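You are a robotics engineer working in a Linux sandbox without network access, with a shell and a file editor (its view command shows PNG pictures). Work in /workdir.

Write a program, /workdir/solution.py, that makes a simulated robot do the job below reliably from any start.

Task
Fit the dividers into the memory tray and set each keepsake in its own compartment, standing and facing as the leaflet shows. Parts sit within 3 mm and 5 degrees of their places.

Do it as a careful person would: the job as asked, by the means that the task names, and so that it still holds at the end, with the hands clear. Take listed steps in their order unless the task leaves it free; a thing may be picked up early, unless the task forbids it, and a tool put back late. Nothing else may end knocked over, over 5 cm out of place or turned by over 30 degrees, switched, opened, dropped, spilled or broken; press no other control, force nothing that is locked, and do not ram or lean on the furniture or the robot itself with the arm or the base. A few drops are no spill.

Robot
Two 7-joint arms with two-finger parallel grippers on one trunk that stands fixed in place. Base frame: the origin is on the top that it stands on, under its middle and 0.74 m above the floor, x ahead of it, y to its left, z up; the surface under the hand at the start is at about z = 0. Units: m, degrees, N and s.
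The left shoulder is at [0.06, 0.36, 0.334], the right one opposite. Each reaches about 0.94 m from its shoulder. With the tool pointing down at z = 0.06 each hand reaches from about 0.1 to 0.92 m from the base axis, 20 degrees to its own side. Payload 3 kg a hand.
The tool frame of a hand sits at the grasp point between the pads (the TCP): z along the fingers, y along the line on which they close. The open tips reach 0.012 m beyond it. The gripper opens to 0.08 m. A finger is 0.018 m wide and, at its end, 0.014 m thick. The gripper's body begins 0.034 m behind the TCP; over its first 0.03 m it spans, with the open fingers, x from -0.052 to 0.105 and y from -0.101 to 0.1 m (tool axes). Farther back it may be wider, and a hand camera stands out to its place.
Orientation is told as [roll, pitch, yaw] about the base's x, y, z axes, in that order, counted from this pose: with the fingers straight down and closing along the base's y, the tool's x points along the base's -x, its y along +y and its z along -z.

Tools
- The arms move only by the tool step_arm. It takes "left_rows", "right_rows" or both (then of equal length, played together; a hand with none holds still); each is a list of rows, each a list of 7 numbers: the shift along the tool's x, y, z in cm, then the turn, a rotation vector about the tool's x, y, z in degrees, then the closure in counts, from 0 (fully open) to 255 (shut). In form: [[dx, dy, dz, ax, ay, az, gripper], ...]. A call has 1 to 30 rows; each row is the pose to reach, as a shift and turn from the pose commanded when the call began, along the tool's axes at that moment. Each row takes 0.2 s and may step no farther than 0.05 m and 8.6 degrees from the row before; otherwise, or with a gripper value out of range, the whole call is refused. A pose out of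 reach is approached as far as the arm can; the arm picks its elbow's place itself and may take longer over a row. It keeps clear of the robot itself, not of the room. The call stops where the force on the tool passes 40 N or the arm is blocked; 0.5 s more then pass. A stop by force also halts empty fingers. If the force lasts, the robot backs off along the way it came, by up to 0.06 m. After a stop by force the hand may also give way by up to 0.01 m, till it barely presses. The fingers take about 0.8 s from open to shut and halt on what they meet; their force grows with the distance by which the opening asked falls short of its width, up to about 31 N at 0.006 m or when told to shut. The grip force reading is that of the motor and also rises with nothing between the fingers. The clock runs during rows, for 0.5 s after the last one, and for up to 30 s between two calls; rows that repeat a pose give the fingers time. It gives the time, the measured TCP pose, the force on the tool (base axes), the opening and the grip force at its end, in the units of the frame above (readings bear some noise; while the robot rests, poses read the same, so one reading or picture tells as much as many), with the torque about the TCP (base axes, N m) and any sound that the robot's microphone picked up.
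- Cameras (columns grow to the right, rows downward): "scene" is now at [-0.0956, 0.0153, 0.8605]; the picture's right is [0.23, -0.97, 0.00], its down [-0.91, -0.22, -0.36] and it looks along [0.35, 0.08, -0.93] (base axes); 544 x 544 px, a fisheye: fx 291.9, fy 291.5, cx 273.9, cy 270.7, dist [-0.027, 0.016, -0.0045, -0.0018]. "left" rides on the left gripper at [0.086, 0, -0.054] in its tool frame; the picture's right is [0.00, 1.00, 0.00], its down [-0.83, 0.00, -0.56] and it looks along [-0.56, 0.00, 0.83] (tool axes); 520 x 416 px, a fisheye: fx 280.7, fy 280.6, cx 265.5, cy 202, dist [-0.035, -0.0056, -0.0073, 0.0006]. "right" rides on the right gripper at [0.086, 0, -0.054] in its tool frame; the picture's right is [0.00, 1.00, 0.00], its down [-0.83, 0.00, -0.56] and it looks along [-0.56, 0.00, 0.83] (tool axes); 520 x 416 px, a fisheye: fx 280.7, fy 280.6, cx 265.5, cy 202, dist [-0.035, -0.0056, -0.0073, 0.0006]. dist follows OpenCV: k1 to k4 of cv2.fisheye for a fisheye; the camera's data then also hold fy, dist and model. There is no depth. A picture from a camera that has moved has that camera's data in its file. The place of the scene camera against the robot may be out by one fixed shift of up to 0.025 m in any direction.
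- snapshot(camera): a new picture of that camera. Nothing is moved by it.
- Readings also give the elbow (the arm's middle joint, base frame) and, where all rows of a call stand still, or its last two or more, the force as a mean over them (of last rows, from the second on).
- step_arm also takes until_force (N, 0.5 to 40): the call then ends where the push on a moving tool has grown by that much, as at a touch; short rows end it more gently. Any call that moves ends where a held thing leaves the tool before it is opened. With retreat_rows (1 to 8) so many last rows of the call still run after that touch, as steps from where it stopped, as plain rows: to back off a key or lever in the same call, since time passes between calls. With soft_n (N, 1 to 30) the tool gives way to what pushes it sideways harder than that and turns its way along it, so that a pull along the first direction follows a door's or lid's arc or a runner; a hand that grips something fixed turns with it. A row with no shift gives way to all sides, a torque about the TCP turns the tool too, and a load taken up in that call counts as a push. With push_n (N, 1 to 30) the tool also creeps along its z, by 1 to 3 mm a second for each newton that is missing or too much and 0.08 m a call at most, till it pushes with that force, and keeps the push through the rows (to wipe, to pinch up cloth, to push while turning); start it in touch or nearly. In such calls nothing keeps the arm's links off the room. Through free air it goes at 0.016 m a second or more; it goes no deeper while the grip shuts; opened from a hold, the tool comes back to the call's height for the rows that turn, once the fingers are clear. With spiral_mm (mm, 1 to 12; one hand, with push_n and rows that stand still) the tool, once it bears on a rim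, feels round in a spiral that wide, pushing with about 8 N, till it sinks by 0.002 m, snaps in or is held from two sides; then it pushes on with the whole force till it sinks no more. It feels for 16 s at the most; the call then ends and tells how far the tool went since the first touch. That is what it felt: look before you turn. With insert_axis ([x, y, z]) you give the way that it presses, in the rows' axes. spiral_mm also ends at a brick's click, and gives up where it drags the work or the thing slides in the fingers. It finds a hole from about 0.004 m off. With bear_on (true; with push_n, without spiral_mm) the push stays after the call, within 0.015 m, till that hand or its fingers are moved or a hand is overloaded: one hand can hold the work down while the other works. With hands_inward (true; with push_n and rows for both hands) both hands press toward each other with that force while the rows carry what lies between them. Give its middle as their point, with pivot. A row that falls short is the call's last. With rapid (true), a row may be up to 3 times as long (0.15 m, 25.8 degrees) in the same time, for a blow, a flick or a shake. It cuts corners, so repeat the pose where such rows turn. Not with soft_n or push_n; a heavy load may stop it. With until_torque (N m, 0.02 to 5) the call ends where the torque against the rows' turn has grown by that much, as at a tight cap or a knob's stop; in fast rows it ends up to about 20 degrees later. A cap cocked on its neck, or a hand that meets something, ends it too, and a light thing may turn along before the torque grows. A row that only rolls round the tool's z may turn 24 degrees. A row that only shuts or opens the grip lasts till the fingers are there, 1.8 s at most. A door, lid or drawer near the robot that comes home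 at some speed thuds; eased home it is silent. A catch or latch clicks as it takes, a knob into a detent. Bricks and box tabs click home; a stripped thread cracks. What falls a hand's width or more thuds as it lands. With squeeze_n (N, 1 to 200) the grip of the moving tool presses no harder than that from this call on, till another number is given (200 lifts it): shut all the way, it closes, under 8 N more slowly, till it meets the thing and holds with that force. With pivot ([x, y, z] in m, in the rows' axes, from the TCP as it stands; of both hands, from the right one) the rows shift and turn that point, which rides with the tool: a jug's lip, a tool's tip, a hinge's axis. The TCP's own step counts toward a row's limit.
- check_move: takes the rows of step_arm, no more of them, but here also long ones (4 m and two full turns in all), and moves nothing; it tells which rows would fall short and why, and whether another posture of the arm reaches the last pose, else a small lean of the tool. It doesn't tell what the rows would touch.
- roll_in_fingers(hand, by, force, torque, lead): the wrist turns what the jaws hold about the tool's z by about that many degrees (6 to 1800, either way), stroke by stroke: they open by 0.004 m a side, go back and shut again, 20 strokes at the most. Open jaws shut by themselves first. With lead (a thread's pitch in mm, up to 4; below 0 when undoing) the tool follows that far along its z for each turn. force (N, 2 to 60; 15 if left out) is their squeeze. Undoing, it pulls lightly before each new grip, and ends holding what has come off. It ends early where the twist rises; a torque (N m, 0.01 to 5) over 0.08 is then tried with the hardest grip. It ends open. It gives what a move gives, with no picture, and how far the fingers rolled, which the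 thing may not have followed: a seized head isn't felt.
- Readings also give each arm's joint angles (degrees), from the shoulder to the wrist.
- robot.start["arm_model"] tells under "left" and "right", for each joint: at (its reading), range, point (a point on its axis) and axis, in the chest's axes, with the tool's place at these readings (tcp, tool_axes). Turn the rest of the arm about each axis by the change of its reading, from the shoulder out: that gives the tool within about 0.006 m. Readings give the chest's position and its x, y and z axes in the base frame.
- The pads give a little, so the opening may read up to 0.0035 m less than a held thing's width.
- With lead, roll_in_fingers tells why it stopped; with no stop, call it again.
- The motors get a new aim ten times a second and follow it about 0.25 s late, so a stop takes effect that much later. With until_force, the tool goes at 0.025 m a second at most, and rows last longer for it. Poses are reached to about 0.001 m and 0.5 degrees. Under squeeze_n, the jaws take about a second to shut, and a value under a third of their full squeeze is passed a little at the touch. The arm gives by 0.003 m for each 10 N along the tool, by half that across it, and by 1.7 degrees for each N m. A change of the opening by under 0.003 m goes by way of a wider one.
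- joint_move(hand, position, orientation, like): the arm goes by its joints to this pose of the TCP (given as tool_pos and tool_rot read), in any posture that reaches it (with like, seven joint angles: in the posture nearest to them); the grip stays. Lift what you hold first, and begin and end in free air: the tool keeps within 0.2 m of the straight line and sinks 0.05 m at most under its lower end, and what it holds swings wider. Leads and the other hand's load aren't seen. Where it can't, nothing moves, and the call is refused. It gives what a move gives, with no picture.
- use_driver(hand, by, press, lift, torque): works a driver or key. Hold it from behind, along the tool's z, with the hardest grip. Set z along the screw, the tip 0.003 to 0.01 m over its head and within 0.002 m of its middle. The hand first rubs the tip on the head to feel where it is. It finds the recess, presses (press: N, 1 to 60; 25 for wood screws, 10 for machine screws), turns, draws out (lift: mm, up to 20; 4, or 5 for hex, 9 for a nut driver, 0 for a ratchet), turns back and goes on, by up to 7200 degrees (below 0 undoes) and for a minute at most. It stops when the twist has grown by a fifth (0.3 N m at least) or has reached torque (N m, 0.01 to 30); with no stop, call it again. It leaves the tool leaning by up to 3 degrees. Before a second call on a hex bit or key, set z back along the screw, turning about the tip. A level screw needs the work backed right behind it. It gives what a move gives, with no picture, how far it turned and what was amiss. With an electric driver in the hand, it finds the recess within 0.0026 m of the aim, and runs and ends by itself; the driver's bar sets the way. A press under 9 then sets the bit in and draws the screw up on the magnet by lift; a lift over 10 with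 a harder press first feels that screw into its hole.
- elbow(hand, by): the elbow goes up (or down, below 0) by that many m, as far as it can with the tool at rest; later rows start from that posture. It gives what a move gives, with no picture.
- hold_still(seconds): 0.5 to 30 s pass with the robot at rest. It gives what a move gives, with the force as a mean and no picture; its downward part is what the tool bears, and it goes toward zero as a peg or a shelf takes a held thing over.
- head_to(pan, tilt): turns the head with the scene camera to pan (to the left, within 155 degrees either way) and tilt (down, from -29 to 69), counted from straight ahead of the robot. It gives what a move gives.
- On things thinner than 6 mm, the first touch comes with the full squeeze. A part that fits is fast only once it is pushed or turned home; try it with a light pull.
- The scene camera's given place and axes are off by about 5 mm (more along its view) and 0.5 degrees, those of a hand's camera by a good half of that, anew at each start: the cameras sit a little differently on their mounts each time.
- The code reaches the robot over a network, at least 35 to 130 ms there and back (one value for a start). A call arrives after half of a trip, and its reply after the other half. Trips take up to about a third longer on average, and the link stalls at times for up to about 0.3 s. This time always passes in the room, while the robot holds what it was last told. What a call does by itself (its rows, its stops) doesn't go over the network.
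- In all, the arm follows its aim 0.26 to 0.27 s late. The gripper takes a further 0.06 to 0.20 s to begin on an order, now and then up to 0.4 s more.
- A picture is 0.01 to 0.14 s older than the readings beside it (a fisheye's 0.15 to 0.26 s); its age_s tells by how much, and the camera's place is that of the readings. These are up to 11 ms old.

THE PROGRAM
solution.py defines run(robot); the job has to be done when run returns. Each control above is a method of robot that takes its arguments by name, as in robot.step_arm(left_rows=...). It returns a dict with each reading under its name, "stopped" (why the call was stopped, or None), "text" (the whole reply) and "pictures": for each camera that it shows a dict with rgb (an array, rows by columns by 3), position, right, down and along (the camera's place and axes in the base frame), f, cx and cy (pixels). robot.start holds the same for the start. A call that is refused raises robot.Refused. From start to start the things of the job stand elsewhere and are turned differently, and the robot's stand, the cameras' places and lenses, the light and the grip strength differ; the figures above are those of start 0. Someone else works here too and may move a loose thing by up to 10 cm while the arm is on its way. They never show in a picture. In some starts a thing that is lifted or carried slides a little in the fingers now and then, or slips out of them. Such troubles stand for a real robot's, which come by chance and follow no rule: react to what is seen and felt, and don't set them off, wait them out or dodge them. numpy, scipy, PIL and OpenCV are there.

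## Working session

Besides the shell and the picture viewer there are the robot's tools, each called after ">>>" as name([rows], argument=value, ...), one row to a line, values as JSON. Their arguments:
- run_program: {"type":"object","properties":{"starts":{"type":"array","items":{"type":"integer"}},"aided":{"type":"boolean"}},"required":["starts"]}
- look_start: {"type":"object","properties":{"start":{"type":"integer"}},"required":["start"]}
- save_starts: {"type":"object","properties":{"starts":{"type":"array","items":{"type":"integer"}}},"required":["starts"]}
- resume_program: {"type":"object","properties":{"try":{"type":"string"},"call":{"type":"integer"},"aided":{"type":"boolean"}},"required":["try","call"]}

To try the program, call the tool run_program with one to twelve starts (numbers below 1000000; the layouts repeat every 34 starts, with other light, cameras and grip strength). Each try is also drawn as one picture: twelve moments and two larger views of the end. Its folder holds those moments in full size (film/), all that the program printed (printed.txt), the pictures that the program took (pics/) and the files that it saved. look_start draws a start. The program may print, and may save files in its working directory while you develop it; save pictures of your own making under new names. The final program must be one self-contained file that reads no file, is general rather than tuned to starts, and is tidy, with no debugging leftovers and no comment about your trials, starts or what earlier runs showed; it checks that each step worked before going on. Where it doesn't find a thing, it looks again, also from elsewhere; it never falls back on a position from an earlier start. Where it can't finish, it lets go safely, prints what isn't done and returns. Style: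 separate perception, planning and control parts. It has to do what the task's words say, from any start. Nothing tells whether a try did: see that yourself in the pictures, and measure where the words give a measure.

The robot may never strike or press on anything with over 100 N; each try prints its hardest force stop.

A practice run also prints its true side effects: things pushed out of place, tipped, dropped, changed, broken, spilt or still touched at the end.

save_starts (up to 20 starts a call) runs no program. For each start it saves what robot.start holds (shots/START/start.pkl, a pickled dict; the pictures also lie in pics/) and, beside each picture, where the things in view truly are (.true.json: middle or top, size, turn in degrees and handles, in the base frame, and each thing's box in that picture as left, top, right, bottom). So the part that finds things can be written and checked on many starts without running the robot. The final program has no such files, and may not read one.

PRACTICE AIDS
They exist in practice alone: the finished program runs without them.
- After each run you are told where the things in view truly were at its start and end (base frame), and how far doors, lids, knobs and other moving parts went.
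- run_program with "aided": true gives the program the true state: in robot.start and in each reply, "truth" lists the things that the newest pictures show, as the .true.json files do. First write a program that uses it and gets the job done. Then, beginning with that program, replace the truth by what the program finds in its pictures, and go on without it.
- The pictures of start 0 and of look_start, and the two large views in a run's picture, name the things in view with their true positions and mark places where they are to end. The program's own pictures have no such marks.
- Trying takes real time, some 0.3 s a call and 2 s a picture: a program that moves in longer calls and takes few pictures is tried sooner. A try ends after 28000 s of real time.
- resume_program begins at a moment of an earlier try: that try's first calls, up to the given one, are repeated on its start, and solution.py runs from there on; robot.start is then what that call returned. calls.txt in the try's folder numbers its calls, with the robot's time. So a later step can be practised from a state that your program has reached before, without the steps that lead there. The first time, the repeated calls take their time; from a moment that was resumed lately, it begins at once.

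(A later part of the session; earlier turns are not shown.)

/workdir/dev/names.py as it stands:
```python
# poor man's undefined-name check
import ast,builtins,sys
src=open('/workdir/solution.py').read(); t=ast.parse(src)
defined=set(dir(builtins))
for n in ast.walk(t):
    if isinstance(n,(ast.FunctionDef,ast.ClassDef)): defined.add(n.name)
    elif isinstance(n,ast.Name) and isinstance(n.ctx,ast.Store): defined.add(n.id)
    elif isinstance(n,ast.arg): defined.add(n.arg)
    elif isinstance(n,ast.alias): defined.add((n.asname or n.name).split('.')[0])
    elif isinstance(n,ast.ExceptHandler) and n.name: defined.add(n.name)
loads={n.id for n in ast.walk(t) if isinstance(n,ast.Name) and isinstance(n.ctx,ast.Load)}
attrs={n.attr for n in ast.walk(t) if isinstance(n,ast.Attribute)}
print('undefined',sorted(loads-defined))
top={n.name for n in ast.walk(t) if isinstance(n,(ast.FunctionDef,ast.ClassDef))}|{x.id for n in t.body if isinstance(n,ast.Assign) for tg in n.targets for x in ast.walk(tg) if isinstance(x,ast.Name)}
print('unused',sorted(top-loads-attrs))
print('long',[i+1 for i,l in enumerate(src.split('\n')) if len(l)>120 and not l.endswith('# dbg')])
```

```bash
cd /workdir && ./build.sh && python dev/names.py; cat src/a_base.py src/b_kit.py src/b_robot.py
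```

```text
undefined []
unused ['__getattr__', '__init__']
long [281, 282, 375, 772, 1453, 2227]
"""Fits the dividers into the memory tray and sets each keepsake in its compartment.

Parts of this file:
  geometry    poses and solids
  the kit     shapes of the things, and where the leaflet wants them
  perception  cameras, finding things, fitting their shapes to pictures
  planning    arm postures, clearance, paths, choice of hand and grip
  control     guarded motions of the robot
  the job     the steps in the leaflet's order, each checked before the next

Lengths are in metres (in millimetres where shapes are written down), angles in degrees,
poses are 4 x 4 matrices in the base frame.
"""
from dataclasses import dataclass, field, replace
from itertools import product

import cv2
import numpy as np
from scipy import ndimage
from scipy.optimize import least_squares, linear_sum_assignment
from scipy.sparse.csgraph import dijkstra
from scipy.spatial import ConvexHull
from scipy.spatial.transform import Rotation

MM = 1e-3
HANDS = ("left", "right")


# ======================================================================================
# Geometry
# ======================================================================================

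def turn(axis, degrees):
    """Rotation matrices about "x", "y" or "z", one for each angle."""
    k = "xyz".index(axis)
    i, j = (k + 1) % 3, (k + 2) % 3
    angle = np.radians(degrees)
    matrix = np.zeros(np.shape(angle) + (3, 3))
    matrix[..., k, k] = 1
    matrix[..., i, i] = matrix[..., j, j] = np.cos(angle)
    matrix[..., j, i] = np.sin(angle)
    matrix[..., i, j] = -np.sin(angle)
    return matrix


def pose(position=(0, 0, 0), rotation=None):
    matrix = np.eye(4)
    matrix[:3, 3] = position
    if rotation is not None:
        matrix[:3, :3] = rotation
    return matrix


def flat_pose(x, y, yaw=0.0, z=0.0):
    return pose((x, y, z), turn("z", yaw))


def twist(vector):
    """The pose of a shift (m) and a rotation vector (rad)."""
    return pose(vector[:3], Rotation.from_rotvec(vector[3:]).as_matrix())


def inverse(frame):
    return pose(-frame[:3, :3].T @ frame[:3, 3], frame[:3, :3].T)


def apply(frame, points):
    return np.asarray(points) @ frame[:3, :3].T + frame[:3, 3]


def raised(frame, height):
    return pose((0, 0, height)) @ frame


def yaw_of(frame):
    return np.degrees(np.arctan2(frame[1, 0], frame[0, 0]))


def tilt_of(frame):
    return np.degrees(np.arccos(np.clip(frame[2, 2], -1, 1)))


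def rotation_vector(matrix):
    return Rotation.from_matrix(matrix[:3, :3]).as_rotvec(degrees=True)


def difference(a, b):
    """Distance and angle between two poses."""
    return np.linalg.norm(a[:3, 3] - b[:3, 3]), np.linalg.norm(rotation_vector(inverse(a) @ b))


def wrap(angle, period=360.0):
    return (angle + period / 2) % period - period / 2


def unit(vector):
    return vector / (np.linalg.norm(vector, axis=-1, keepdims=True) + 1e-12)


def box(x, y, z):
    """Corners of a box from its ranges along the three axes."""
    return np.array(list(product(x, y, z)), float)


def prism(outline, bottom, top):
    return np.array([(x, y, z) for x, y in outline for z in (bottom, top)], float)


def circle(radius, centre=(0, 0), sides=24):
    angles = np.linspace(0, 2 * np.pi, sides, endpoint=False)
    return np.column_stack([np.cos(angles), np.sin(angles)]) * radius + centre


def lathe(*rings, sides=24):
    """Corners of a round body from (radius, height) pairs."""
    return np.array([(x, y, z) for radius, z in rings for x, y in circle(radius, sides=sides)])


class Solid:
    """A union of convex pieces, each given as (paint, corners in mm)."""

    def __init__(self, *pieces, spacing=1.5):
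        planes, paints, starts, points, tangents = [], [], [], [], []
        for paint, corners in pieces:
            hull = ConvexHull(corners * MM)
            _, first, face_of = np.unique(hull.equations.round(6), axis=0,
                                          return_index=True, return_inverse=True)
            starts.append(len(planes))
            planes.extend(hull.equations[first])
            paints.extend([PAINT_NAMES.index(paint)] * len(first))
            for facet, k in product(range(len(hull.simplices)), range(3)):
                if face_of[facet] < face_of[hull.neighbors[facet, k]]:
                    a, b = hull.points[np.delete(hull.simplices[facet], k)]
                    count = int(round(np.linalg.norm(b - a) / (spacing * MM)))
                    points.extend(a + (b - a) * (i + 0.5) / count for i in range(count))
                    tangents.extend([unit(b - a)] * count)
        self.planes, self.paints, self.starts = np.array(planes), np.array(paints), np.array(starts)
        self.piece_of = np.searchsorted(self.starts, np.arange(len(planes)), side="right") - 1
        _, distinct = np.unique((np.array(points) / (0.4 * MM)).round(), axis=0, return_index=True)
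        self.edge_points = np.array(points)[distinct]
        self.edge_tangents = np.array(tangents)[distinct]
        corners = np.vstack([corners for _, corners in pieces]) * MM
        self.corners = corners[ConvexHull(corners).vertices]
        self.low, self.high = corners.min(0), corners.max(0)
        self.centre = (self.low + self.high) / 2
        self.radius = np.linalg.norm(corners - self.centre, axis=1).max()
        self.grain = min(self.radius / 18, (self.high - self.low).min() / 2.5)   # a step that resolves its shape
        self.reach = np.linalg.norm(corners, axis=1).max()

    def cast(self, origin, rays):
        """Distance to the first face that each ray meets (inf for none), and that face."""
        depth, face = np.full(len(rays), np.inf), np.zeros(len(rays), int)
        offset = self.centre - origin
        near = np.flatnonzero(offset @ offset - (rays @ offset) ** 2 < self.radius ** 2)
        if len(near):
            slope = rays[near] @ self.planes[:, :3].T
            slope[np.abs(slope) < 1e-9] = 1e-9
            reach = -(self.planes[:, :3] @ origin + self.planes[:, 3]) / slope
            entries = np.where(slope < 0, reach, -np.inf)
            enter = np.maximum.reduceat(entries, self.starts, axis=1)
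            leave = np.minimum.reduceat(np.where(slope > 0, reach, np.inf), self.starts, axis=1)
            enter[(enter > leave) | (enter < 0)] = np.inf
            piece = enter.argmin(axis=1)
            depth[near] = enter.min(axis=1)
            face[near] = np.where(self.piece_of == piece[:, None], entries, -np.inf).argmax(axis=1)
        return depth, face

    def distance(self, points):
        """About how far the points are from the solid; below 0 inside."""
        heights = points @ self.planes[:, :3].T + self.planes[:, 3]
        return np.maximum.reduceat(heights, self.starts, axis=-1).min(axis=-1)


# ======================================================================================
# The kit
# ======================================================================================

# Colours of upward faces as a camera without a colour cast sees them beside the mat.
PAINTS = {
    "mat": (61, 80, 101), "walnut": (90, 68, 51), "lining": (184, 172, 150), "slot": (45, 34, 24),
    "pink": (174, 128, 143), "card": (70, 92, 124), "beech": (152, 128, 100), "oak": (100, 76, 55),
    "paper": (165, 160, 155), "white": (180, 176, 168), "navy": (42, 62, 108), "sky": (105, 134, 161),
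    "sea": (67, 109, 117), "sand": (156, 136, 111), "orange": (148, 88, 56), "dusk": (70, 55, 66),
    "glow": (144, 98, 70), "yellow": (177, 148, 47), "red": (145, 48, 51), "teal": (40, 88, 90),
    "green": (62, 108, 62), "purple": (46, 30, 70), "brass": (106, 93, 56), "needle": (42, 44, 48),
    "glass": (134, 117, 90), "cork": (108, 82, 58), "hidden": (0, 0, 0),
}
PAINT_NAMES = list(PAINTS)
MAT, HIDDEN = PAINT_NAMES.index("mat"), PAINT_NAMES.index("hidden")

PITCH = 62          # from one compartment to the next, mm
FLOOR, RIM = 10, 34  # heights of the tray's floor and of its rim and fitted dividers, mm
DEPTH = RIM - FLOOR
SLOT_WIDTH, SLOT_DEPTH = 4.8, 4.6
GROOVES = (-84, -42, 0, 42, 84)   # across the holder, mm
GROOVE_FLOOR = 6
SHIFT_ALLOWED, TURN_ALLOWED = 3 * MM, 5   # how far from its place a part may sit


def print_on(paint, outline, height, layer=1):
    """A flat print on a top face."""
    return paint, prism(outline, height - 0.5, height + 0.03 * layer)


def rectangle(x, y):
    return list(product(x, y))


def tray_solid(slots):
    half, deep = SLOT_WIDTH / 2, SLOT_DEPTH
    pieces = [("lining", box((-122, 122), (-91, 91), (0, FLOOR))),
              print_on("pink", rectangle((-58, -4), (35, 89)), FLOOR),
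              print_on("card", rectangle((66, 120), (-89, -35)), FLOOR)]
    for s in (-1, 1):
        pieces += [("walnut", box((-135, 135), (91 * s, 104 * s), (0, RIM))),
                   ("walnut", box((122 * s, 135 * s), (-91, 91), (0, RIM)))]
        if slots:
            pieces += [("slot", box((x - half, x + half), (90.97 * s, (91 + deep) * s), (FLOOR, RIM + 0.03)))
                       for x in (-PITCH, 0, PITCH)]
            pieces += [("slot", box((121.97 * s, (122 + deep) * s), (y - half, y + half), (FLOOR, RIM + 0.03)))
                       for y in (-PITCH / 2, PITCH / 2)]
    return Solid(*pieces, spacing=3)


def divider_solid(length, notches, whole, notched):
    """A strip that is whole over one range of heights and notched over the other."""
    ends = [-length / 2, *(x + side for x in notches for side in (-2.4, 2.4)), length / 2]
    teeth = [("beech", box(ends[i:i + 2], (-2, 2), notched)) for i in range(0, len(ends), 2)]
    return Solid(("beech", box((-length / 2, length / 2), (-2, 2), whole)), *teeth, spacing=2)


def holder_solid(loaded):
    pieces = [("oak", box((-60, 60), (y + 2.5 * s, y + 9 * s), (GROOVE_FLOOR, 15)))
              for y in GROOVES for s in (-1, 1)]
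    if loaded:
        pieces += [("beech", box((-95, 95), (y - 2, y + 2), (GROOVE_FLOOR, GROOVE_FLOOR + 24))) for y in GROOVES]
    return Solid(("oak", box((-60, 60), (-100, 100), (0, GROOVE_FLOOR))), *pieces, spacing=4)


def photo_solid(frame_paint, x, y, bands):
    """A framed photo of half sizes x and y; bands are (paint, lower edge, upper edge)."""
    return Solid((frame_paint, box((-x, x), (-y, y), (1.4, 17.3))),
                 print_on("white", rectangle((2 - x, x - 2), (2 - y, y - 2)), 17.8),
                 *(print_on(paint, rectangle((4.5 - x, x - 4.5), edges), 17.8, 2) for paint, *edges in bands))


def pointed(paint, angles, tip, root, spread, bottom, top):
    """Kites from the middle outward, such as the points of a star."""
    def at(radius, angle):
        return radius * np.cos(np.radians(angle)), radius * np.sin(np.radians(angle))
    return [(paint, prism([(0, 0), at(root, a - spread), at(tip, a), at(root, a + spread)], bottom, top))
            for a in angles]


HALF_HEART = [(0, -15.5), (4.5, -10.3), (13.5, -2.5), (17.3, 2.5), (19, 8), (17.8, 13), (14.3, 16.3),
              (9, 17.4), (4, 15.5), (0, 10)]

TRAY = tray_solid(slots=True)
HOLDER, LOADED_HOLDER = holder_solid(loaded=False), holder_solid(loaded=True)
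LEAFLET = Solid(("paper", np.vstack([box((-210, 210), (-96, 96), (0,)), box((-210, 210), (38, 42), (265,))])),
                spacing=10)
LONG_DIVIDER = divider_solid(252, (-PITCH, 0, PITCH), whole=(0, 12), notched=(12, 24))
SHORT_DIVIDER = divider_solid(190, (-PITCH / 2, PITCH / 2), whole=(12, 24), notched=(0, 12))

# The keepsakes as they show in pictures, where their lowest millimetre is lost in shadow.
BEACH_PHOTO = photo_solid("navy", 21.8, 16.8, [("sand", -12.3, -7), ("sea", -7, 2), ("sky", 2, 12.3)])
SUNSET_PHOTO = photo_solid("orange", 16.8, 21.8, [("dusk", -17.3, -3), ("glow", -3, 9), ("dusk", 9, 17.3)])
STAR = Solid(*pointed("yellow", range(90, 450, 72), 20, 10.8, 36, 1.3, 16.5))
HEART = Solid(*(("red", prism([(s * x, y) for x, y in HALF_HEART], 0.5, 16.5)) for s in (-1, 1)))
COMPASS = Solid(("brass", lathe((17.8, 0.8), (17.8, 15.4), (16.6, 17))), print_on("white", circle(15.1), 17),
                *pointed("needle", range(0, 360, 90), 14.3, 3.3, 45, 16.5, 17.06))
BOAT = Solid(("teal", prism([(-20.5, 0), (20.5, 0), *rectangle((-10, 10), (-10.7, 10.7))], 1.3, 14)),
             ("white", box((-8, 8), (-6, 6), (14, 23.2))), ("teal", lathe((3, 23.2), (3, 30.7), sides=10)))
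HUT = Solid(("green", np.vstack([box((-14.9, 14.9), (-13.8, 13.8), (1.1, 22.8)), box((0,), (-13.8, 13.8), (33.6,))])),
            ("white", box((-5, 5), (-14, 14), (1.1, 19))))
PAIL = Solid(("purple", lathe((12.4, 0.6), (16.4, 27.4))))
BOTTLE = Solid(("glass", lathe((12.2, 0.6), (12.4, 24.1), (7, 31))),
               ("glass", lathe((6.8, 31), (6.8, 36), sides=16)),
               ("cork", lathe((5.7, 36), (6.1, 41.6), sides=16)))
LIGHTHOUSE = Solid(("white", lathe((13, 0.7), (12, 8.2), sides=16)), ("red", lathe((12, 8.2), (11.2, 16.2), sides=16)),
                   ("white", lathe((11.2, 16.2), (9.7, 32), sides=16)), ("white", lathe((11, 32), (11, 34.2), sides=16)),
                   ("red", lathe((5.5, 34.2), (5.5, 40.6), sides=12)), ("red", lathe((7.8, 40.6), (0.2, 46.8), sides=12)))

ROUND = 45   # the period of a round thing: the steps in which grips on it are tried


@dataclass(frozen=True)
class Grip:
    """A way to hold a thing, in its own frame (mm): the pads close along y turned by angle."""
    width: float
    tips: float      # height of the fingertips over the thing's base
    angle: float = 0
    x: float = 0
    y: float = 0
    cost: float = 0  # of a grip that is only second best


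@dataclass(eq=False)
class Thing:
    name: str
    solid: Solid
    period: int = 360    # the turn after which it looks the same
    pose: np.ndarray = None

    def covers(self, point, margin=0.0):
        """Whether a point lies over the thing, or within the margin of it."""
        return np.all(np.abs(apply(inverse(self.pose), point)[:2]) < self.solid.high[:2] + margin)

    def alike(self, frame):
        """The poses that can't be told from this one."""
        return [frame @ flat_pose(0, 0, angle) for angle in range(0, 360, self.period)]

    def turned_like(self, frame, model):
        """The pose that can't be told from the frame and is nearest to the model."""
        angle = yaw_of(inverse(frame) @ model)
        return frame @ flat_pose(0, 0, angle if self.period == ROUND else angle - wrap(angle, self.period))


@dataclass(eq=False)
class Part(Thing):
    place: np.ndarray = None    # in the tray's frame
    grips: tuple = ()
    draggable: bool = False     # it is squat and has a level top, by which the fingertips can drag it
    fitted: bool = False

    @property
    def is_divider(self):
        return self.solid in (LONG_DIVIDER, SHORT_DIVIDER)


def leaflet_steps():
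    """The parts, in the order in which the leaflet has them fitted."""
    def part(name, solid, period, column, row, *grips, yaw=0, draggable=False):
        place = flat_pose(column * PITCH * MM, row * PITCH * MM, yaw, FLOOR * MM)
        if 180 % period:
            grips += tuple(replace(grip, angle=grip.angle + 180) for grip in grips)
        return Part(name, solid, period, place=place, grips=grips, draggable=draggable)

    long_grips = [Grip(4, 11, x=x, cost=cost) for x, cost in ((0, 0), (-40, 2), (40, 3), (-93, 5), (93, 6))]
    short_grips = [Grip(4, 11, x=x, cost=cost) for x, cost in ((-8, 0), (-62, 3), (62, 5))]
    return [
        *(part("long divider", LONG_DIVIDER, 180, 0, row, *long_grips) for row in (0.5, -0.5)),
        *(part("short divider", SHORT_DIVIDER, 180, column, 0, *short_grips, yaw=90) for column in (-1, 0, 1)),
        part("beach photo", BEACH_PHOTO, 360, -1.5, 1, Grip(34, 7), Grip(44, 7, 90, cost=0.5), draggable=True),
        part("star", STAR, 72, 0.5, 1, Grip(35, 6.5, y=2.5), draggable=True),
        part("lighthouse", LIGHTHOUSE, ROUND, 1.5, 1, Grip(22, 16), Grip(22, 26, cost=5)),
        part("boat", BOAT, 180, -1.5, 0, Grip(12, 14.5), Grip(16, 14.5, 90, cost=1), Grip(6, 26, cost=8)),
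        part("compass", COMPASS, 90, -0.5, 0, *(Grip(36, 6.5, angle) for angle in (0, 30, 60)), draggable=True),
        part("heart", HEART, 360, 0.5, 0, Grip(33, 6.5, 41, -3.3, 3.8), Grip(33, 6.5, -41, 3.3, 3.8),
             Grip(38, 6.5, 90, y=7, cost=1), Grip(33, 6.5, y=1, cost=2), draggable=True),
        part("beach hut", HUT, 180, 1.5, 0, Grip(28, 26), Grip(30, 12, 90, cost=6)),
        part("sand bottle", BOTTLE, ROUND, -1.5, -1, Grip(24.6, 9), Grip(13.6, 31.5, cost=5)),
        part("sunset photo", SUNSET_PHOTO, 360, -0.5, -1, Grip(34, 7, 90), Grip(44, 7, cost=0.5), draggable=True),
        part("pail", PAIL, ROUND, 0.5, -1, Grip(33, 15), draggable=True),
    ]


# ======================================================================================
# The robot's body
# ======================================================================================

SHOULDER = np.array([0.06, -0.36, 0.334])   # of the right arm; the left one is its mirror image
UPPER_ARM, FOREARM, WRIST_TO_TCP = np.array([[0.0825, 0, 0.316], [-0.0825, 0, 0.384], [-0.088, 0, 0.207]])
MIRROR = {"left": np.diag([1.0, -1, 1, 1]), "right": np.eye(4)}
JOINT_LOW = np.array([-164, -99, -164, 6, -164, -33, -209])
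JOINT_HIGH = np.array([164, 99, 164, 174, 164, 179, 119])
PARKED = np.array([0.0, -30, 0, 90, 0, 120, 0])
DOWN = pose(rotation=np.diag([-1.0, 1, -1]))   # the tool's axes at roll, pitch and yaw 0
TIP = 0.012                                    # the fingertips' reach beyond the TCP
FULL_OPENING = 0.08
PAD_WIDTH = 18                                 # mm

STAND = Solid(("hidden", lathe((51, 0), (51, 43))), ("hidden", box((-46, 33), (-30, 30), (43, 93))),
              ("hidden", box((-105, 73), (-26, 26), (93, 111))),
              ("hidden", np.vstack([prism(circle(20, (0, 0), 8), 111, 112), prism(circle(28, (-150, 0), 8), 780, 781)])),
              *(("hidden", prism([(x, side * 360 + s * y) for x, y in ((-95, 55), (-40, 95), (90, 95), (135, 40))
                                  for s in (-1, 1)], 0, 25)) for side in (-1, 1)),
              *(("hidden", prism(circle(68, (60, side * 360), 12), 25, 140)) for side in (-1, 1)), spacing=6)
FINGERS = {side: Solid(("hidden", box((-9, 9), (0, 14 * side), (-10, 12))),
                       ("hidden", np.vstack([box((-9, 9), (5 * side, 14 * side), (-10,)),
                                             box((-11, 11), (13 * side, 26 * side), (-26, -34))])))
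           for side in (-1, 1)}
PALM = Solid(("hidden", box((-24, 24), (-101, 101), (-34, -95))),
             ("hidden", box((-53, -24), (-24, 24), (-45, -85))),
             *(("hidden", np.array([(x, y, z) for x, z in outline for y in (-half, half)], float))
               for half, outline in ((15, [(93, -49), (108, -69), (88, -85), (71, -65)]),
                                     (8, [(24, -90), (24, -104), (80, -70), (85, -80)]))), spacing=4)

# Balls that cover each link, from the foot to the hand: x, y, z and radius in the link's frame, mm.
LINK_BALLS = [np.array(balls) * MM for balls in (
    [(0, 0, -300, 75), (-75, 0, -290, 95), (0, 0, -240, 68), (0, 0, -175, 62), (0, 0, -110, 64)],
    [(0, -55, 0, 66), (0, 55, 0, 66)],
    [(0, 0, 100, 64), (0, 0, 175, 60), (20, 0, 250, 62), (82, -50, 316, 62), (82, 50, 316, 62)],
    [(-65, 0, 70, 62), (-82, 0, 150, 58)],
    [(0, 0, -170, 62), (0, -65, -90, 45), (0, 65, -90, 45), (0, -65, 0, 58), (0, 65, 0, 58)],
    [(-10, 0, 0, 58), (-88, 0, -30, 55), (-88, 0, 30, 50)],
    [(0, 0, -130, 48), (0, -65, -130, 30), (0, 65, -130, 30), (45, 0, -85, 20), (85, 0, -62, 30),
     (-33, 0, -66, 27), *((0, y, -62, 30) for y in (-78, -39, 0, 39, 78)), (0, -30, -18, 20), (0, 30, -18, 20)])]
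BALL_LINK = np.concatenate([[link] * len(balls) for link, balls in enumerate(LINK_BALLS)])
BALL_RADIUS = np.vstack(LINK_BALLS)[:, 3]
GRIPPER_BALLS = 10   # the last so many cover what PALM and FINGERS describe more closely

# The robot keeps these balls round the gripper at least so far from the axis of either arm's column.
ENVELOPE = np.array([(x, side * y, z, radius) for side in (-1, 1) for x, y, z, radius in (
    (0, 82, -46, 26), (0, 86, -95, 22), (-35, 10, -82, 23), (-40, 13, -48, 17), (106, 11, -67, 7),
    (13, 39, 7, 9), (-13, 39, 7, 9))]) * MM
COLUMN_RADIUS = 0.1


def link_frames(hand, joints):
    """The frames of the links that carry balls, the tool last, for one posture or many."""
    q = np.moveaxis(np.asarray(joints, float), -1, 0)
    upper = turn("z", q[0]) @ turn("y", q[1]) @ turn("z", q[2])
    fore = upper @ turn("y", q[3])
    rolled = fore @ turn("z", q[4])
    bent = rolled @ turn("y", q[5])
    elbow = SHOULDER + upper @ UPPER_ARM
    wrist = elbow + fore @ FOREARM
    links = [(np.eye(3), SHOULDER), (turn("z", q[0]), SHOULDER), (upper, SHOULDER), (fore, elbow),
             (rolled, wrist), (bent, wrist), (bent @ turn("z", q[6]), wrist + bent @ WRIST_TO_TCP)]
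    frames = np.tile(np.eye(4), (len(links), *q.shape[1:], 1, 1))
    for frame, (axes, origin) in zip(frames, links):
        frame[..., :3, :3], frame[..., :3, 3] = axes, origin
    return MIRROR[hand] @ frames @ MIRROR[hand]


def tool_at(hand, joints):
    return link_frames(hand, joints)[-1]


def carried(frames, points):
    """The points, given in each of the frames, in the base frame."""
    return points @ np.swapaxes(frames[..., :3, :3], -1, -2) + frames[..., None, :3, 3]


def ball_centres(frames):
    return np.concatenate([carried(frame, balls[:, :3]) for frame, balls in zip(frames, LINK_BALLS)], axis=-2)


def body_balls(joints, looking=None):
    """Centres and radii of balls that cover both arms, but for the hand that is looking."""
    return np.vstack([np.column_stack([ball_centres(link_frames(hand, joints[hand])), BALL_RADIUS + 0.012])
                      [(BALL_LINK < 5) | (hand != looking)] for hand in HANDS])


def column_gap(tools):
    """How much nearer to the arms' columns the robot will let the gripper come, for one pose or many."""
    x, y, z = np.moveaxis(carried(tools, ENVELOPE[:, :3]), -1, 0)
    offsets = x - SHOULDER[0], np.abs(y) + SHOULDER[1], np.maximum(z - SHOULDER[2] + COLUMN_RADIUS, 0)
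    return (np.linalg.norm(offsets, axis=0) - ENVELOPE[:, 3]).min(axis=-1) - COLUMN_RADIUS


def postures(hand, tool, margin=4.0):
    """Joint angles that put the tool at this pose, sampled over the last joint."""
    tool = MIRROR[hand] @ tool @ MIRROR[hand]
    q7, branch = np.array(list(product(np.arange(JOINT_LOW[6], JOINT_HIGH[6], 2.0), (-1, 1)))).T
    bent = tool[:3, :3] @ turn("z", -q7)
    wrist = tool[:3, 3] - SHOULDER - bent @ WRIST_TO_TCP
    upper, fore = np.linalg.norm([UPPER_ARM, FOREARM], axis=1)
    straight = np.arctan2(UPPER_ARM[0], UPPER_ARM[2]) - np.arctan2(FOREARM[0], FOREARM[2])
    with np.errstate(invalid="ignore"):
        q4 = np.degrees(straight + np.arccos(((wrist ** 2).sum(axis=1) - upper ** 2 - fore ** 2)
                                             / (2 * upper * fore)))
        from_fore = turn("y", -q4) @ UPPER_ARM + FOREARM
        from_bent = np.einsum("nji,nj->ni", bent, wrist)
        spread = np.arccos(from_fore[:, 2] / np.hypot(from_bent[:, 0], from_bent[:, 2]))
    q6 = wrap(np.degrees(branch * spread - np.arctan2(from_bent[:, 0], from_bent[:, 2])) - 90) + 90
    unrolled = np.einsum("nij,nj->ni", turn("y", q6), from_bent)
    q5 = wrap(np.degrees(np.arctan2(0, from_fore[:, 0]) - np.arctan2(unrolled[:, 1], unrolled[:, 0])))
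    arm = bent @ turn("y", -q6) @ turn("z", -q5) @ turn("y", -q4)
    q1, q3 = np.degrees(np.arctan2([arm[:, 1, 2], arm[:, 2, 1]], [arm[:, 0, 2], -arm[:, 2, 0]]))
    q2 = np.degrees(np.arccos(np.clip(arm[:, 2, 2], -1, 1)))
    joints = np.vstack([np.column_stack([*shoulder, q4, q5, q6, q7])
                        for shoulder in ((q1, q2, q3), (wrap(q1 + 180), -q2, wrap(q3 + 180)))])
    return joints[np.all((joints > JOINT_LOW + margin) & (joints < JOINT_HIGH - margin), axis=1)]
```

```bash
cd /workdir && cat src/e_control.py; cat dev/wrap.py
```

```text
# ======================================================================================
# Control
# ======================================================================================

class Setback(Exception):
    """A step didn't go as it should."""


class Stuck(Setback):
    """Trying the step again at once would change nothing."""


class Slipped(Setback):
    """What the hand held has left it."""


class TrayMoved(Setback):
    """The tray isn't where it was believed to be."""


class Bumped(Setback):
    """The arm has met something where it should have been free."""


JOINT_STRIDE = np.array([45, 35, 45, 45, 60, 60, 170])   # the most that one move by joints may cover
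FINEST_SHIFT, FINEST_TURN = 1 * MM, 0.5                  # the steps in which the tool moves
SHUT = 255
EMPTY = 1.2 * MM   # shut fingers that are no wider hold nothing


class Arms:
    """Moves the robot and keeps its latest readings."""

    def __init__(self, robot):
        self.robot, self.readings = robot, dict(robot.start)
        self.closure = dict.fromkeys(HANDS, 0)
        self.aim = {hand: self.tool(hand) for hand in HANDS}   # the pose that rows count from
        self.loads = {}                                        # the outline of what a hand holds, in its frame

    def call(self, control, **arguments):
        try:
            reply = getattr(self.robot, control)(**arguments)
        except self.robot.Refused as refusal:
            raise Setback(f"{control} was refused: {refusal}") from refusal
        self.readings.update(reply)
        return reply

    def tool(self, hand):
        axes = Rotation.from_euler("xyz", self.readings[f"{hand}_tool_rot"], degrees=True).as_matrix()
        return pose(self.readings[f"{hand}_tool_pos"], axes) @ DOWN

    def joints(self, hand):
        return np.array(self.readings[f"{hand}_joint angles"])

    def opening(self, hand):
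        return self.readings[f"{hand}_grip_width"]

    def torque(self, hand):
        return np.array(self.readings[f"{hand}_moment"])

    def picture(self, camera):
        return self.call("snapshot", camera=camera)["pictures"][camera]

    def wait(self, seconds):
        self.call("hold_still", seconds=seconds)

    def _moved(self, hand, reply, aim):
        """Notes where a move ended, and that the fingers still hold their load; tells whether it was stopped."""
        stopped = bool(reply["stopped"])
        if stopped: print("   stop:", reply["stopped"][:110])  # dbg
        if stopped and hand in self.loads:
            self.wait(0.5)
        self.aim[hand] = self.tool(hand) if stopped else aim
        if hand in self.loads and self.opening(hand) < EMPTY:
            del self.loads[hand]
            raise Slipped("it slipped out of the fingers")
        return stopped

    def _rows(self, hand, poses):
        shifts = [inverse(self.aim[hand]) @ frame for frame in poses]
        return {f"{hand}_rows": [[*map(float, shift[:3, 3] * 100), *map(float, rotation_vector(shift)),
                                  self.closure[hand]] for shift in shifts]}

    def line(self, hand, target, step=0.03):
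        """Poses along the straight way to the target."""
        shift = inverse(self.aim[hand]) @ target
        vector = np.array([*shift[:3, 3], *np.radians(rotation_vector(shift))])
        distance, angle = difference(self.aim[hand], target)
        count = int(np.clip(np.ceil(max(distance / step, angle / 7)), 1, 27))
        return [self.aim[hand] @ twist(vector * (k + 1) / count) for k in range(count)]

    def follow(self, hand, poses, **guards):
        """Goes through the poses; tells whether the tool was stopped on the way."""
        return self._moved(hand, self.call("step_arm", **self._rows(hand, poses), **guards), poses[-1])

    def move(self, hand, target, step=0.03, **guards):
        return self.follow(hand, self.line(hand, target, step), **guards)

    def glide(self, hand, target, step=0.03):
        """Goes straight to a pose in free air and comes to rest."""
        if self.follow(hand, [*self.line(hand, target, step), target, target]):
            raise Bumped("the hand was stopped in free air")

    def feel(self, hand, target, step, force):
        """Goes toward a pose till the tool meets something; a touch counts only if it is felt twice."""
        return all(self.move(hand, target, pace, until_force=force) for pace in (step, step / 2))

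    def trim(self, hand, target, point=(0, 0, 0)):
        """Corrects the tool by whole steps, till a point of it is as near as can be to where the target has it."""
        miss = inverse(self.tool(hand)) @ target
        angles = FINEST_TURN * np.round(rotation_vector(miss) / FINEST_TURN)
        rotation = Rotation.from_rotvec(angles, degrees=True).as_matrix()
        shift = FINEST_SHIFT * np.round((apply(miss, point) - rotation @ point) / FINEST_SHIFT)
        if np.linalg.norm(shift) > 0.012 or np.linalg.norm(angles) > 5:
            raise Setback("the hand didn't get where it was sent")
        if angles.any() or shift.any():
            self.glide(hand, self.aim[hand] @ pose(shift, rotation))
        self.aim[hand] = target

    def settle(self, hand, target, point=(0, 0, 0)):
        self.glide(hand, target)
        self.trim(hand, target, point)

    def can_reach(self, hand, target):
        reply = self.call("check_move", **self._rows(hand, self.line(hand, target)))
        return not any("fall short" in key for key in reply)

    def preset(self, hand, opening):
        """Sets the opening for the rows to come."""
        self.closure[hand] = int(round(SHUT * (1 - min(opening / FULL_OPENING, 1))))

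    def release(self, hand, opening):
        self.loads.pop(hand, None)
        self.preset(hand, opening)
        self.follow(hand, [self.aim[hand]])

    def grip(self, hand, width, load):
        """Shuts the fingers; tells whether they hold something of about that width."""
        self.release(hand, 0)
        if self.opening(hand) > EMPTY and abs(self.opening(hand) - width) < 0.006:
            self.loads[hand] = load
        return hand in self.loads

    def _stride(self, hand, joints):
        """Goes to a posture that is near: by the joints, or by rows where the robot declines that."""
        tools = tool_at(hand, np.linspace(self.joints(hand), joints, 28)[1:])
        angles = Rotation.from_matrix((tools[-1] @ DOWN)[:3, :3]).as_euler("xyz", degrees=True)
        try:
            reply = self.call("joint_move", hand=hand, position=tools[-1][:3, 3].tolist(),
                              orientation=angles.tolist(), like=joints.tolist())
        except Setback:
            print("   joint_move refused", self.joints(hand), joints.round())  # dbg
            return self.follow(hand, tools)
        return self._moved(hand, reply, tools[-1])

    def travel(self, hand, path):
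        """Goes through a list of postures."""
        for goal in path:
            start = self.joints(hand)
            strides = int(np.ceil(np.max((np.abs(goal - start) - 2) / JOINT_STRIDE)))
            for joints in np.linspace(start, goal, strides + 1)[1:]:
                if self._stride(hand, joints):
                    raise Bumped(f"the {hand} arm met something on its way")
                astray = ball_centres(link_frames(hand, self.joints(hand))) - ball_centres(link_frames(hand, joints))
                if np.linalg.norm(astray, axis=1).max() > 0.04:
                    self.aim[hand] = self.tool(hand)
                    raise Setback(f"the {hand} arm didn't get where it was sent")


class Pilot:
    """Takes the arms about on planned paths, and gets views from the cameras."""

    def __init__(self, arms, scene, planner):
        self.arms, self.scene, self.planner = arms, scene, planner
        self.cameras = {name: Camera() for name in ("scene", *HANDS)}

    def look(self, name):
        picture = self.arms.picture(name)
        balls = body_balls({hand: self.arms.joints(hand) for hand in HANDS}, looking=name)
        hand = (self.arms.tool(name), self.arms.opening(name)) if name in HANDS else ()
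        return View(picture, self.cameras[name], self.scene.table, balls, *hand)

    def travel(self, hand, joints):
        for tries_left in (2, 1, 0):
            space = Space(self.scene, hand, self.arms.joints(other(hand)), self.arms.loads.get(hand))
            path = space.path(self.arms.joints(hand), joints, seed=tries_left)
            try:
                if path is None:
                    raise Setback(f"there is no clear way for the {hand} arm")
                return self.arms.travel(hand, path)
            except Setback as setback:
                print("   travel:", setback)  # dbg
                if isinstance(setback, (Slipped, Bumped)) or not tries_left:
                    raise

    def park(self, hand):
        if np.abs(self.arms.joints(hand) - PARKED).max() > 5:
            self.travel(hand, PARKED)

    def go(self, hand, joints, tool):
        """Takes the tool to a pose, with the other arm out of the way; a pose that fails isn't planned again."""
        self.park(other(hand))
        try:
            self.travel(hand, joints)
            self.arms.glide(hand, tool)
        except Setback as setback:
            if not isinstance(setback, Slipped):
                self.planner.refused.append((hand, tool))
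            raise

    def rise(self, hand):
        """Draws the hand up from among the things on the table."""
        tool = self.arms.tool(hand)
        height = HEADROOM + 0.04 - tool[2, 3]
        if height > 0:
            self.arms.aim[hand] = tool
            self.arms.move(hand, raised(tool, height), 0.006, until_force=15)

    def overview(self):
        for hand in HANDS:
            self.park(hand)
        return self.look("scene")

    def view_of(self, point, distance, yaws, hands, leans=(0,)):
        """A view of a point from the handiest of these hands and headings; None if there is none."""
        tools = [viewpoint(point, distance, yaw, lean) for yaw, lean in product(yaws, leans)]
        tools = [tool for tool in tools if self.scene.open_between(apply(tool, CAMERA_PLACE), point)]
        for _ in range(3):
            (cost, tool, joints), hand = min(((self.planner.viewing(hand, tools, self.arms.joints(hand)), hand)
                                              for hand in hands), key=lambda option: option[0][0])
            if cost > 7:
                break
            try:
                self.go(hand, joints, tool)
                return self.look(hand)
            except Setback as setback:
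                print("   view:", setback)  # dbg
                if isinstance(setback, Bumped):
                    break
        return None


import pickle as _pk, time as _tm, traceback as _tb
np.set_printoptions(suppress=True, linewidth=200, precision=4)
_run = run
class _Rec:
    def __init__(s, r):
        s._r = r; s.start = r.start; s.Refused = r.Refused; s.log = [("start", {}, dict(r.start))]; s.t = {}
    def __getattr__(s, n):
        def f(**k):
            t = _tm.time()
            try:
                r = getattr(s._r, n)(**k)
            except s.Refused as e:
                s.log.append((n, k, "refused: " + str(e))); raise
            s.t[n] = s.t.get(n, 0) + _tm.time() - t
            s.log.append((n, k, dict(r))); return r
        return f
def run(robot):
    import builtins
    rec = _Rec(robot); t = _tm.time(); lines = []
    globals()["print"] = lambda *a: lines.append(f"[{len(rec.log) - 1}] " + " ".join(map(str, a)))
    look = Pilot.look
    def noted(job, name):
        view = look(job, name); sc = job.scene; c = view.camera
        rec.log[-1][2]["belief"] = dict(name=name, table=(sc.table.low, sc.table.high), camera=(c.mount_error.copy(), c.shift.copy(), c.tint.copy()),
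            poses=[t.pose for t in (sc.tray, sc.holder, sc.leaflet, *sc.parts)], fitted=[p.fitted for p in sc.parts])
        return view
    Pilot.look = noted
    try:
        _run(rec)
    except Exception:
        lines.append(_tb.format_exc()); builtins.print(lines[-1][-600:])
    _pk.dump(rec.log, open("rec.pkl", "wb")); open("notes.txt", "w").write("\n".join(lines) + "\n")
    builtins.print(lines[-1][-200:], "| real", round(_tm.time() - t), {k: round(v) for k, v in rec.t.items()})
```

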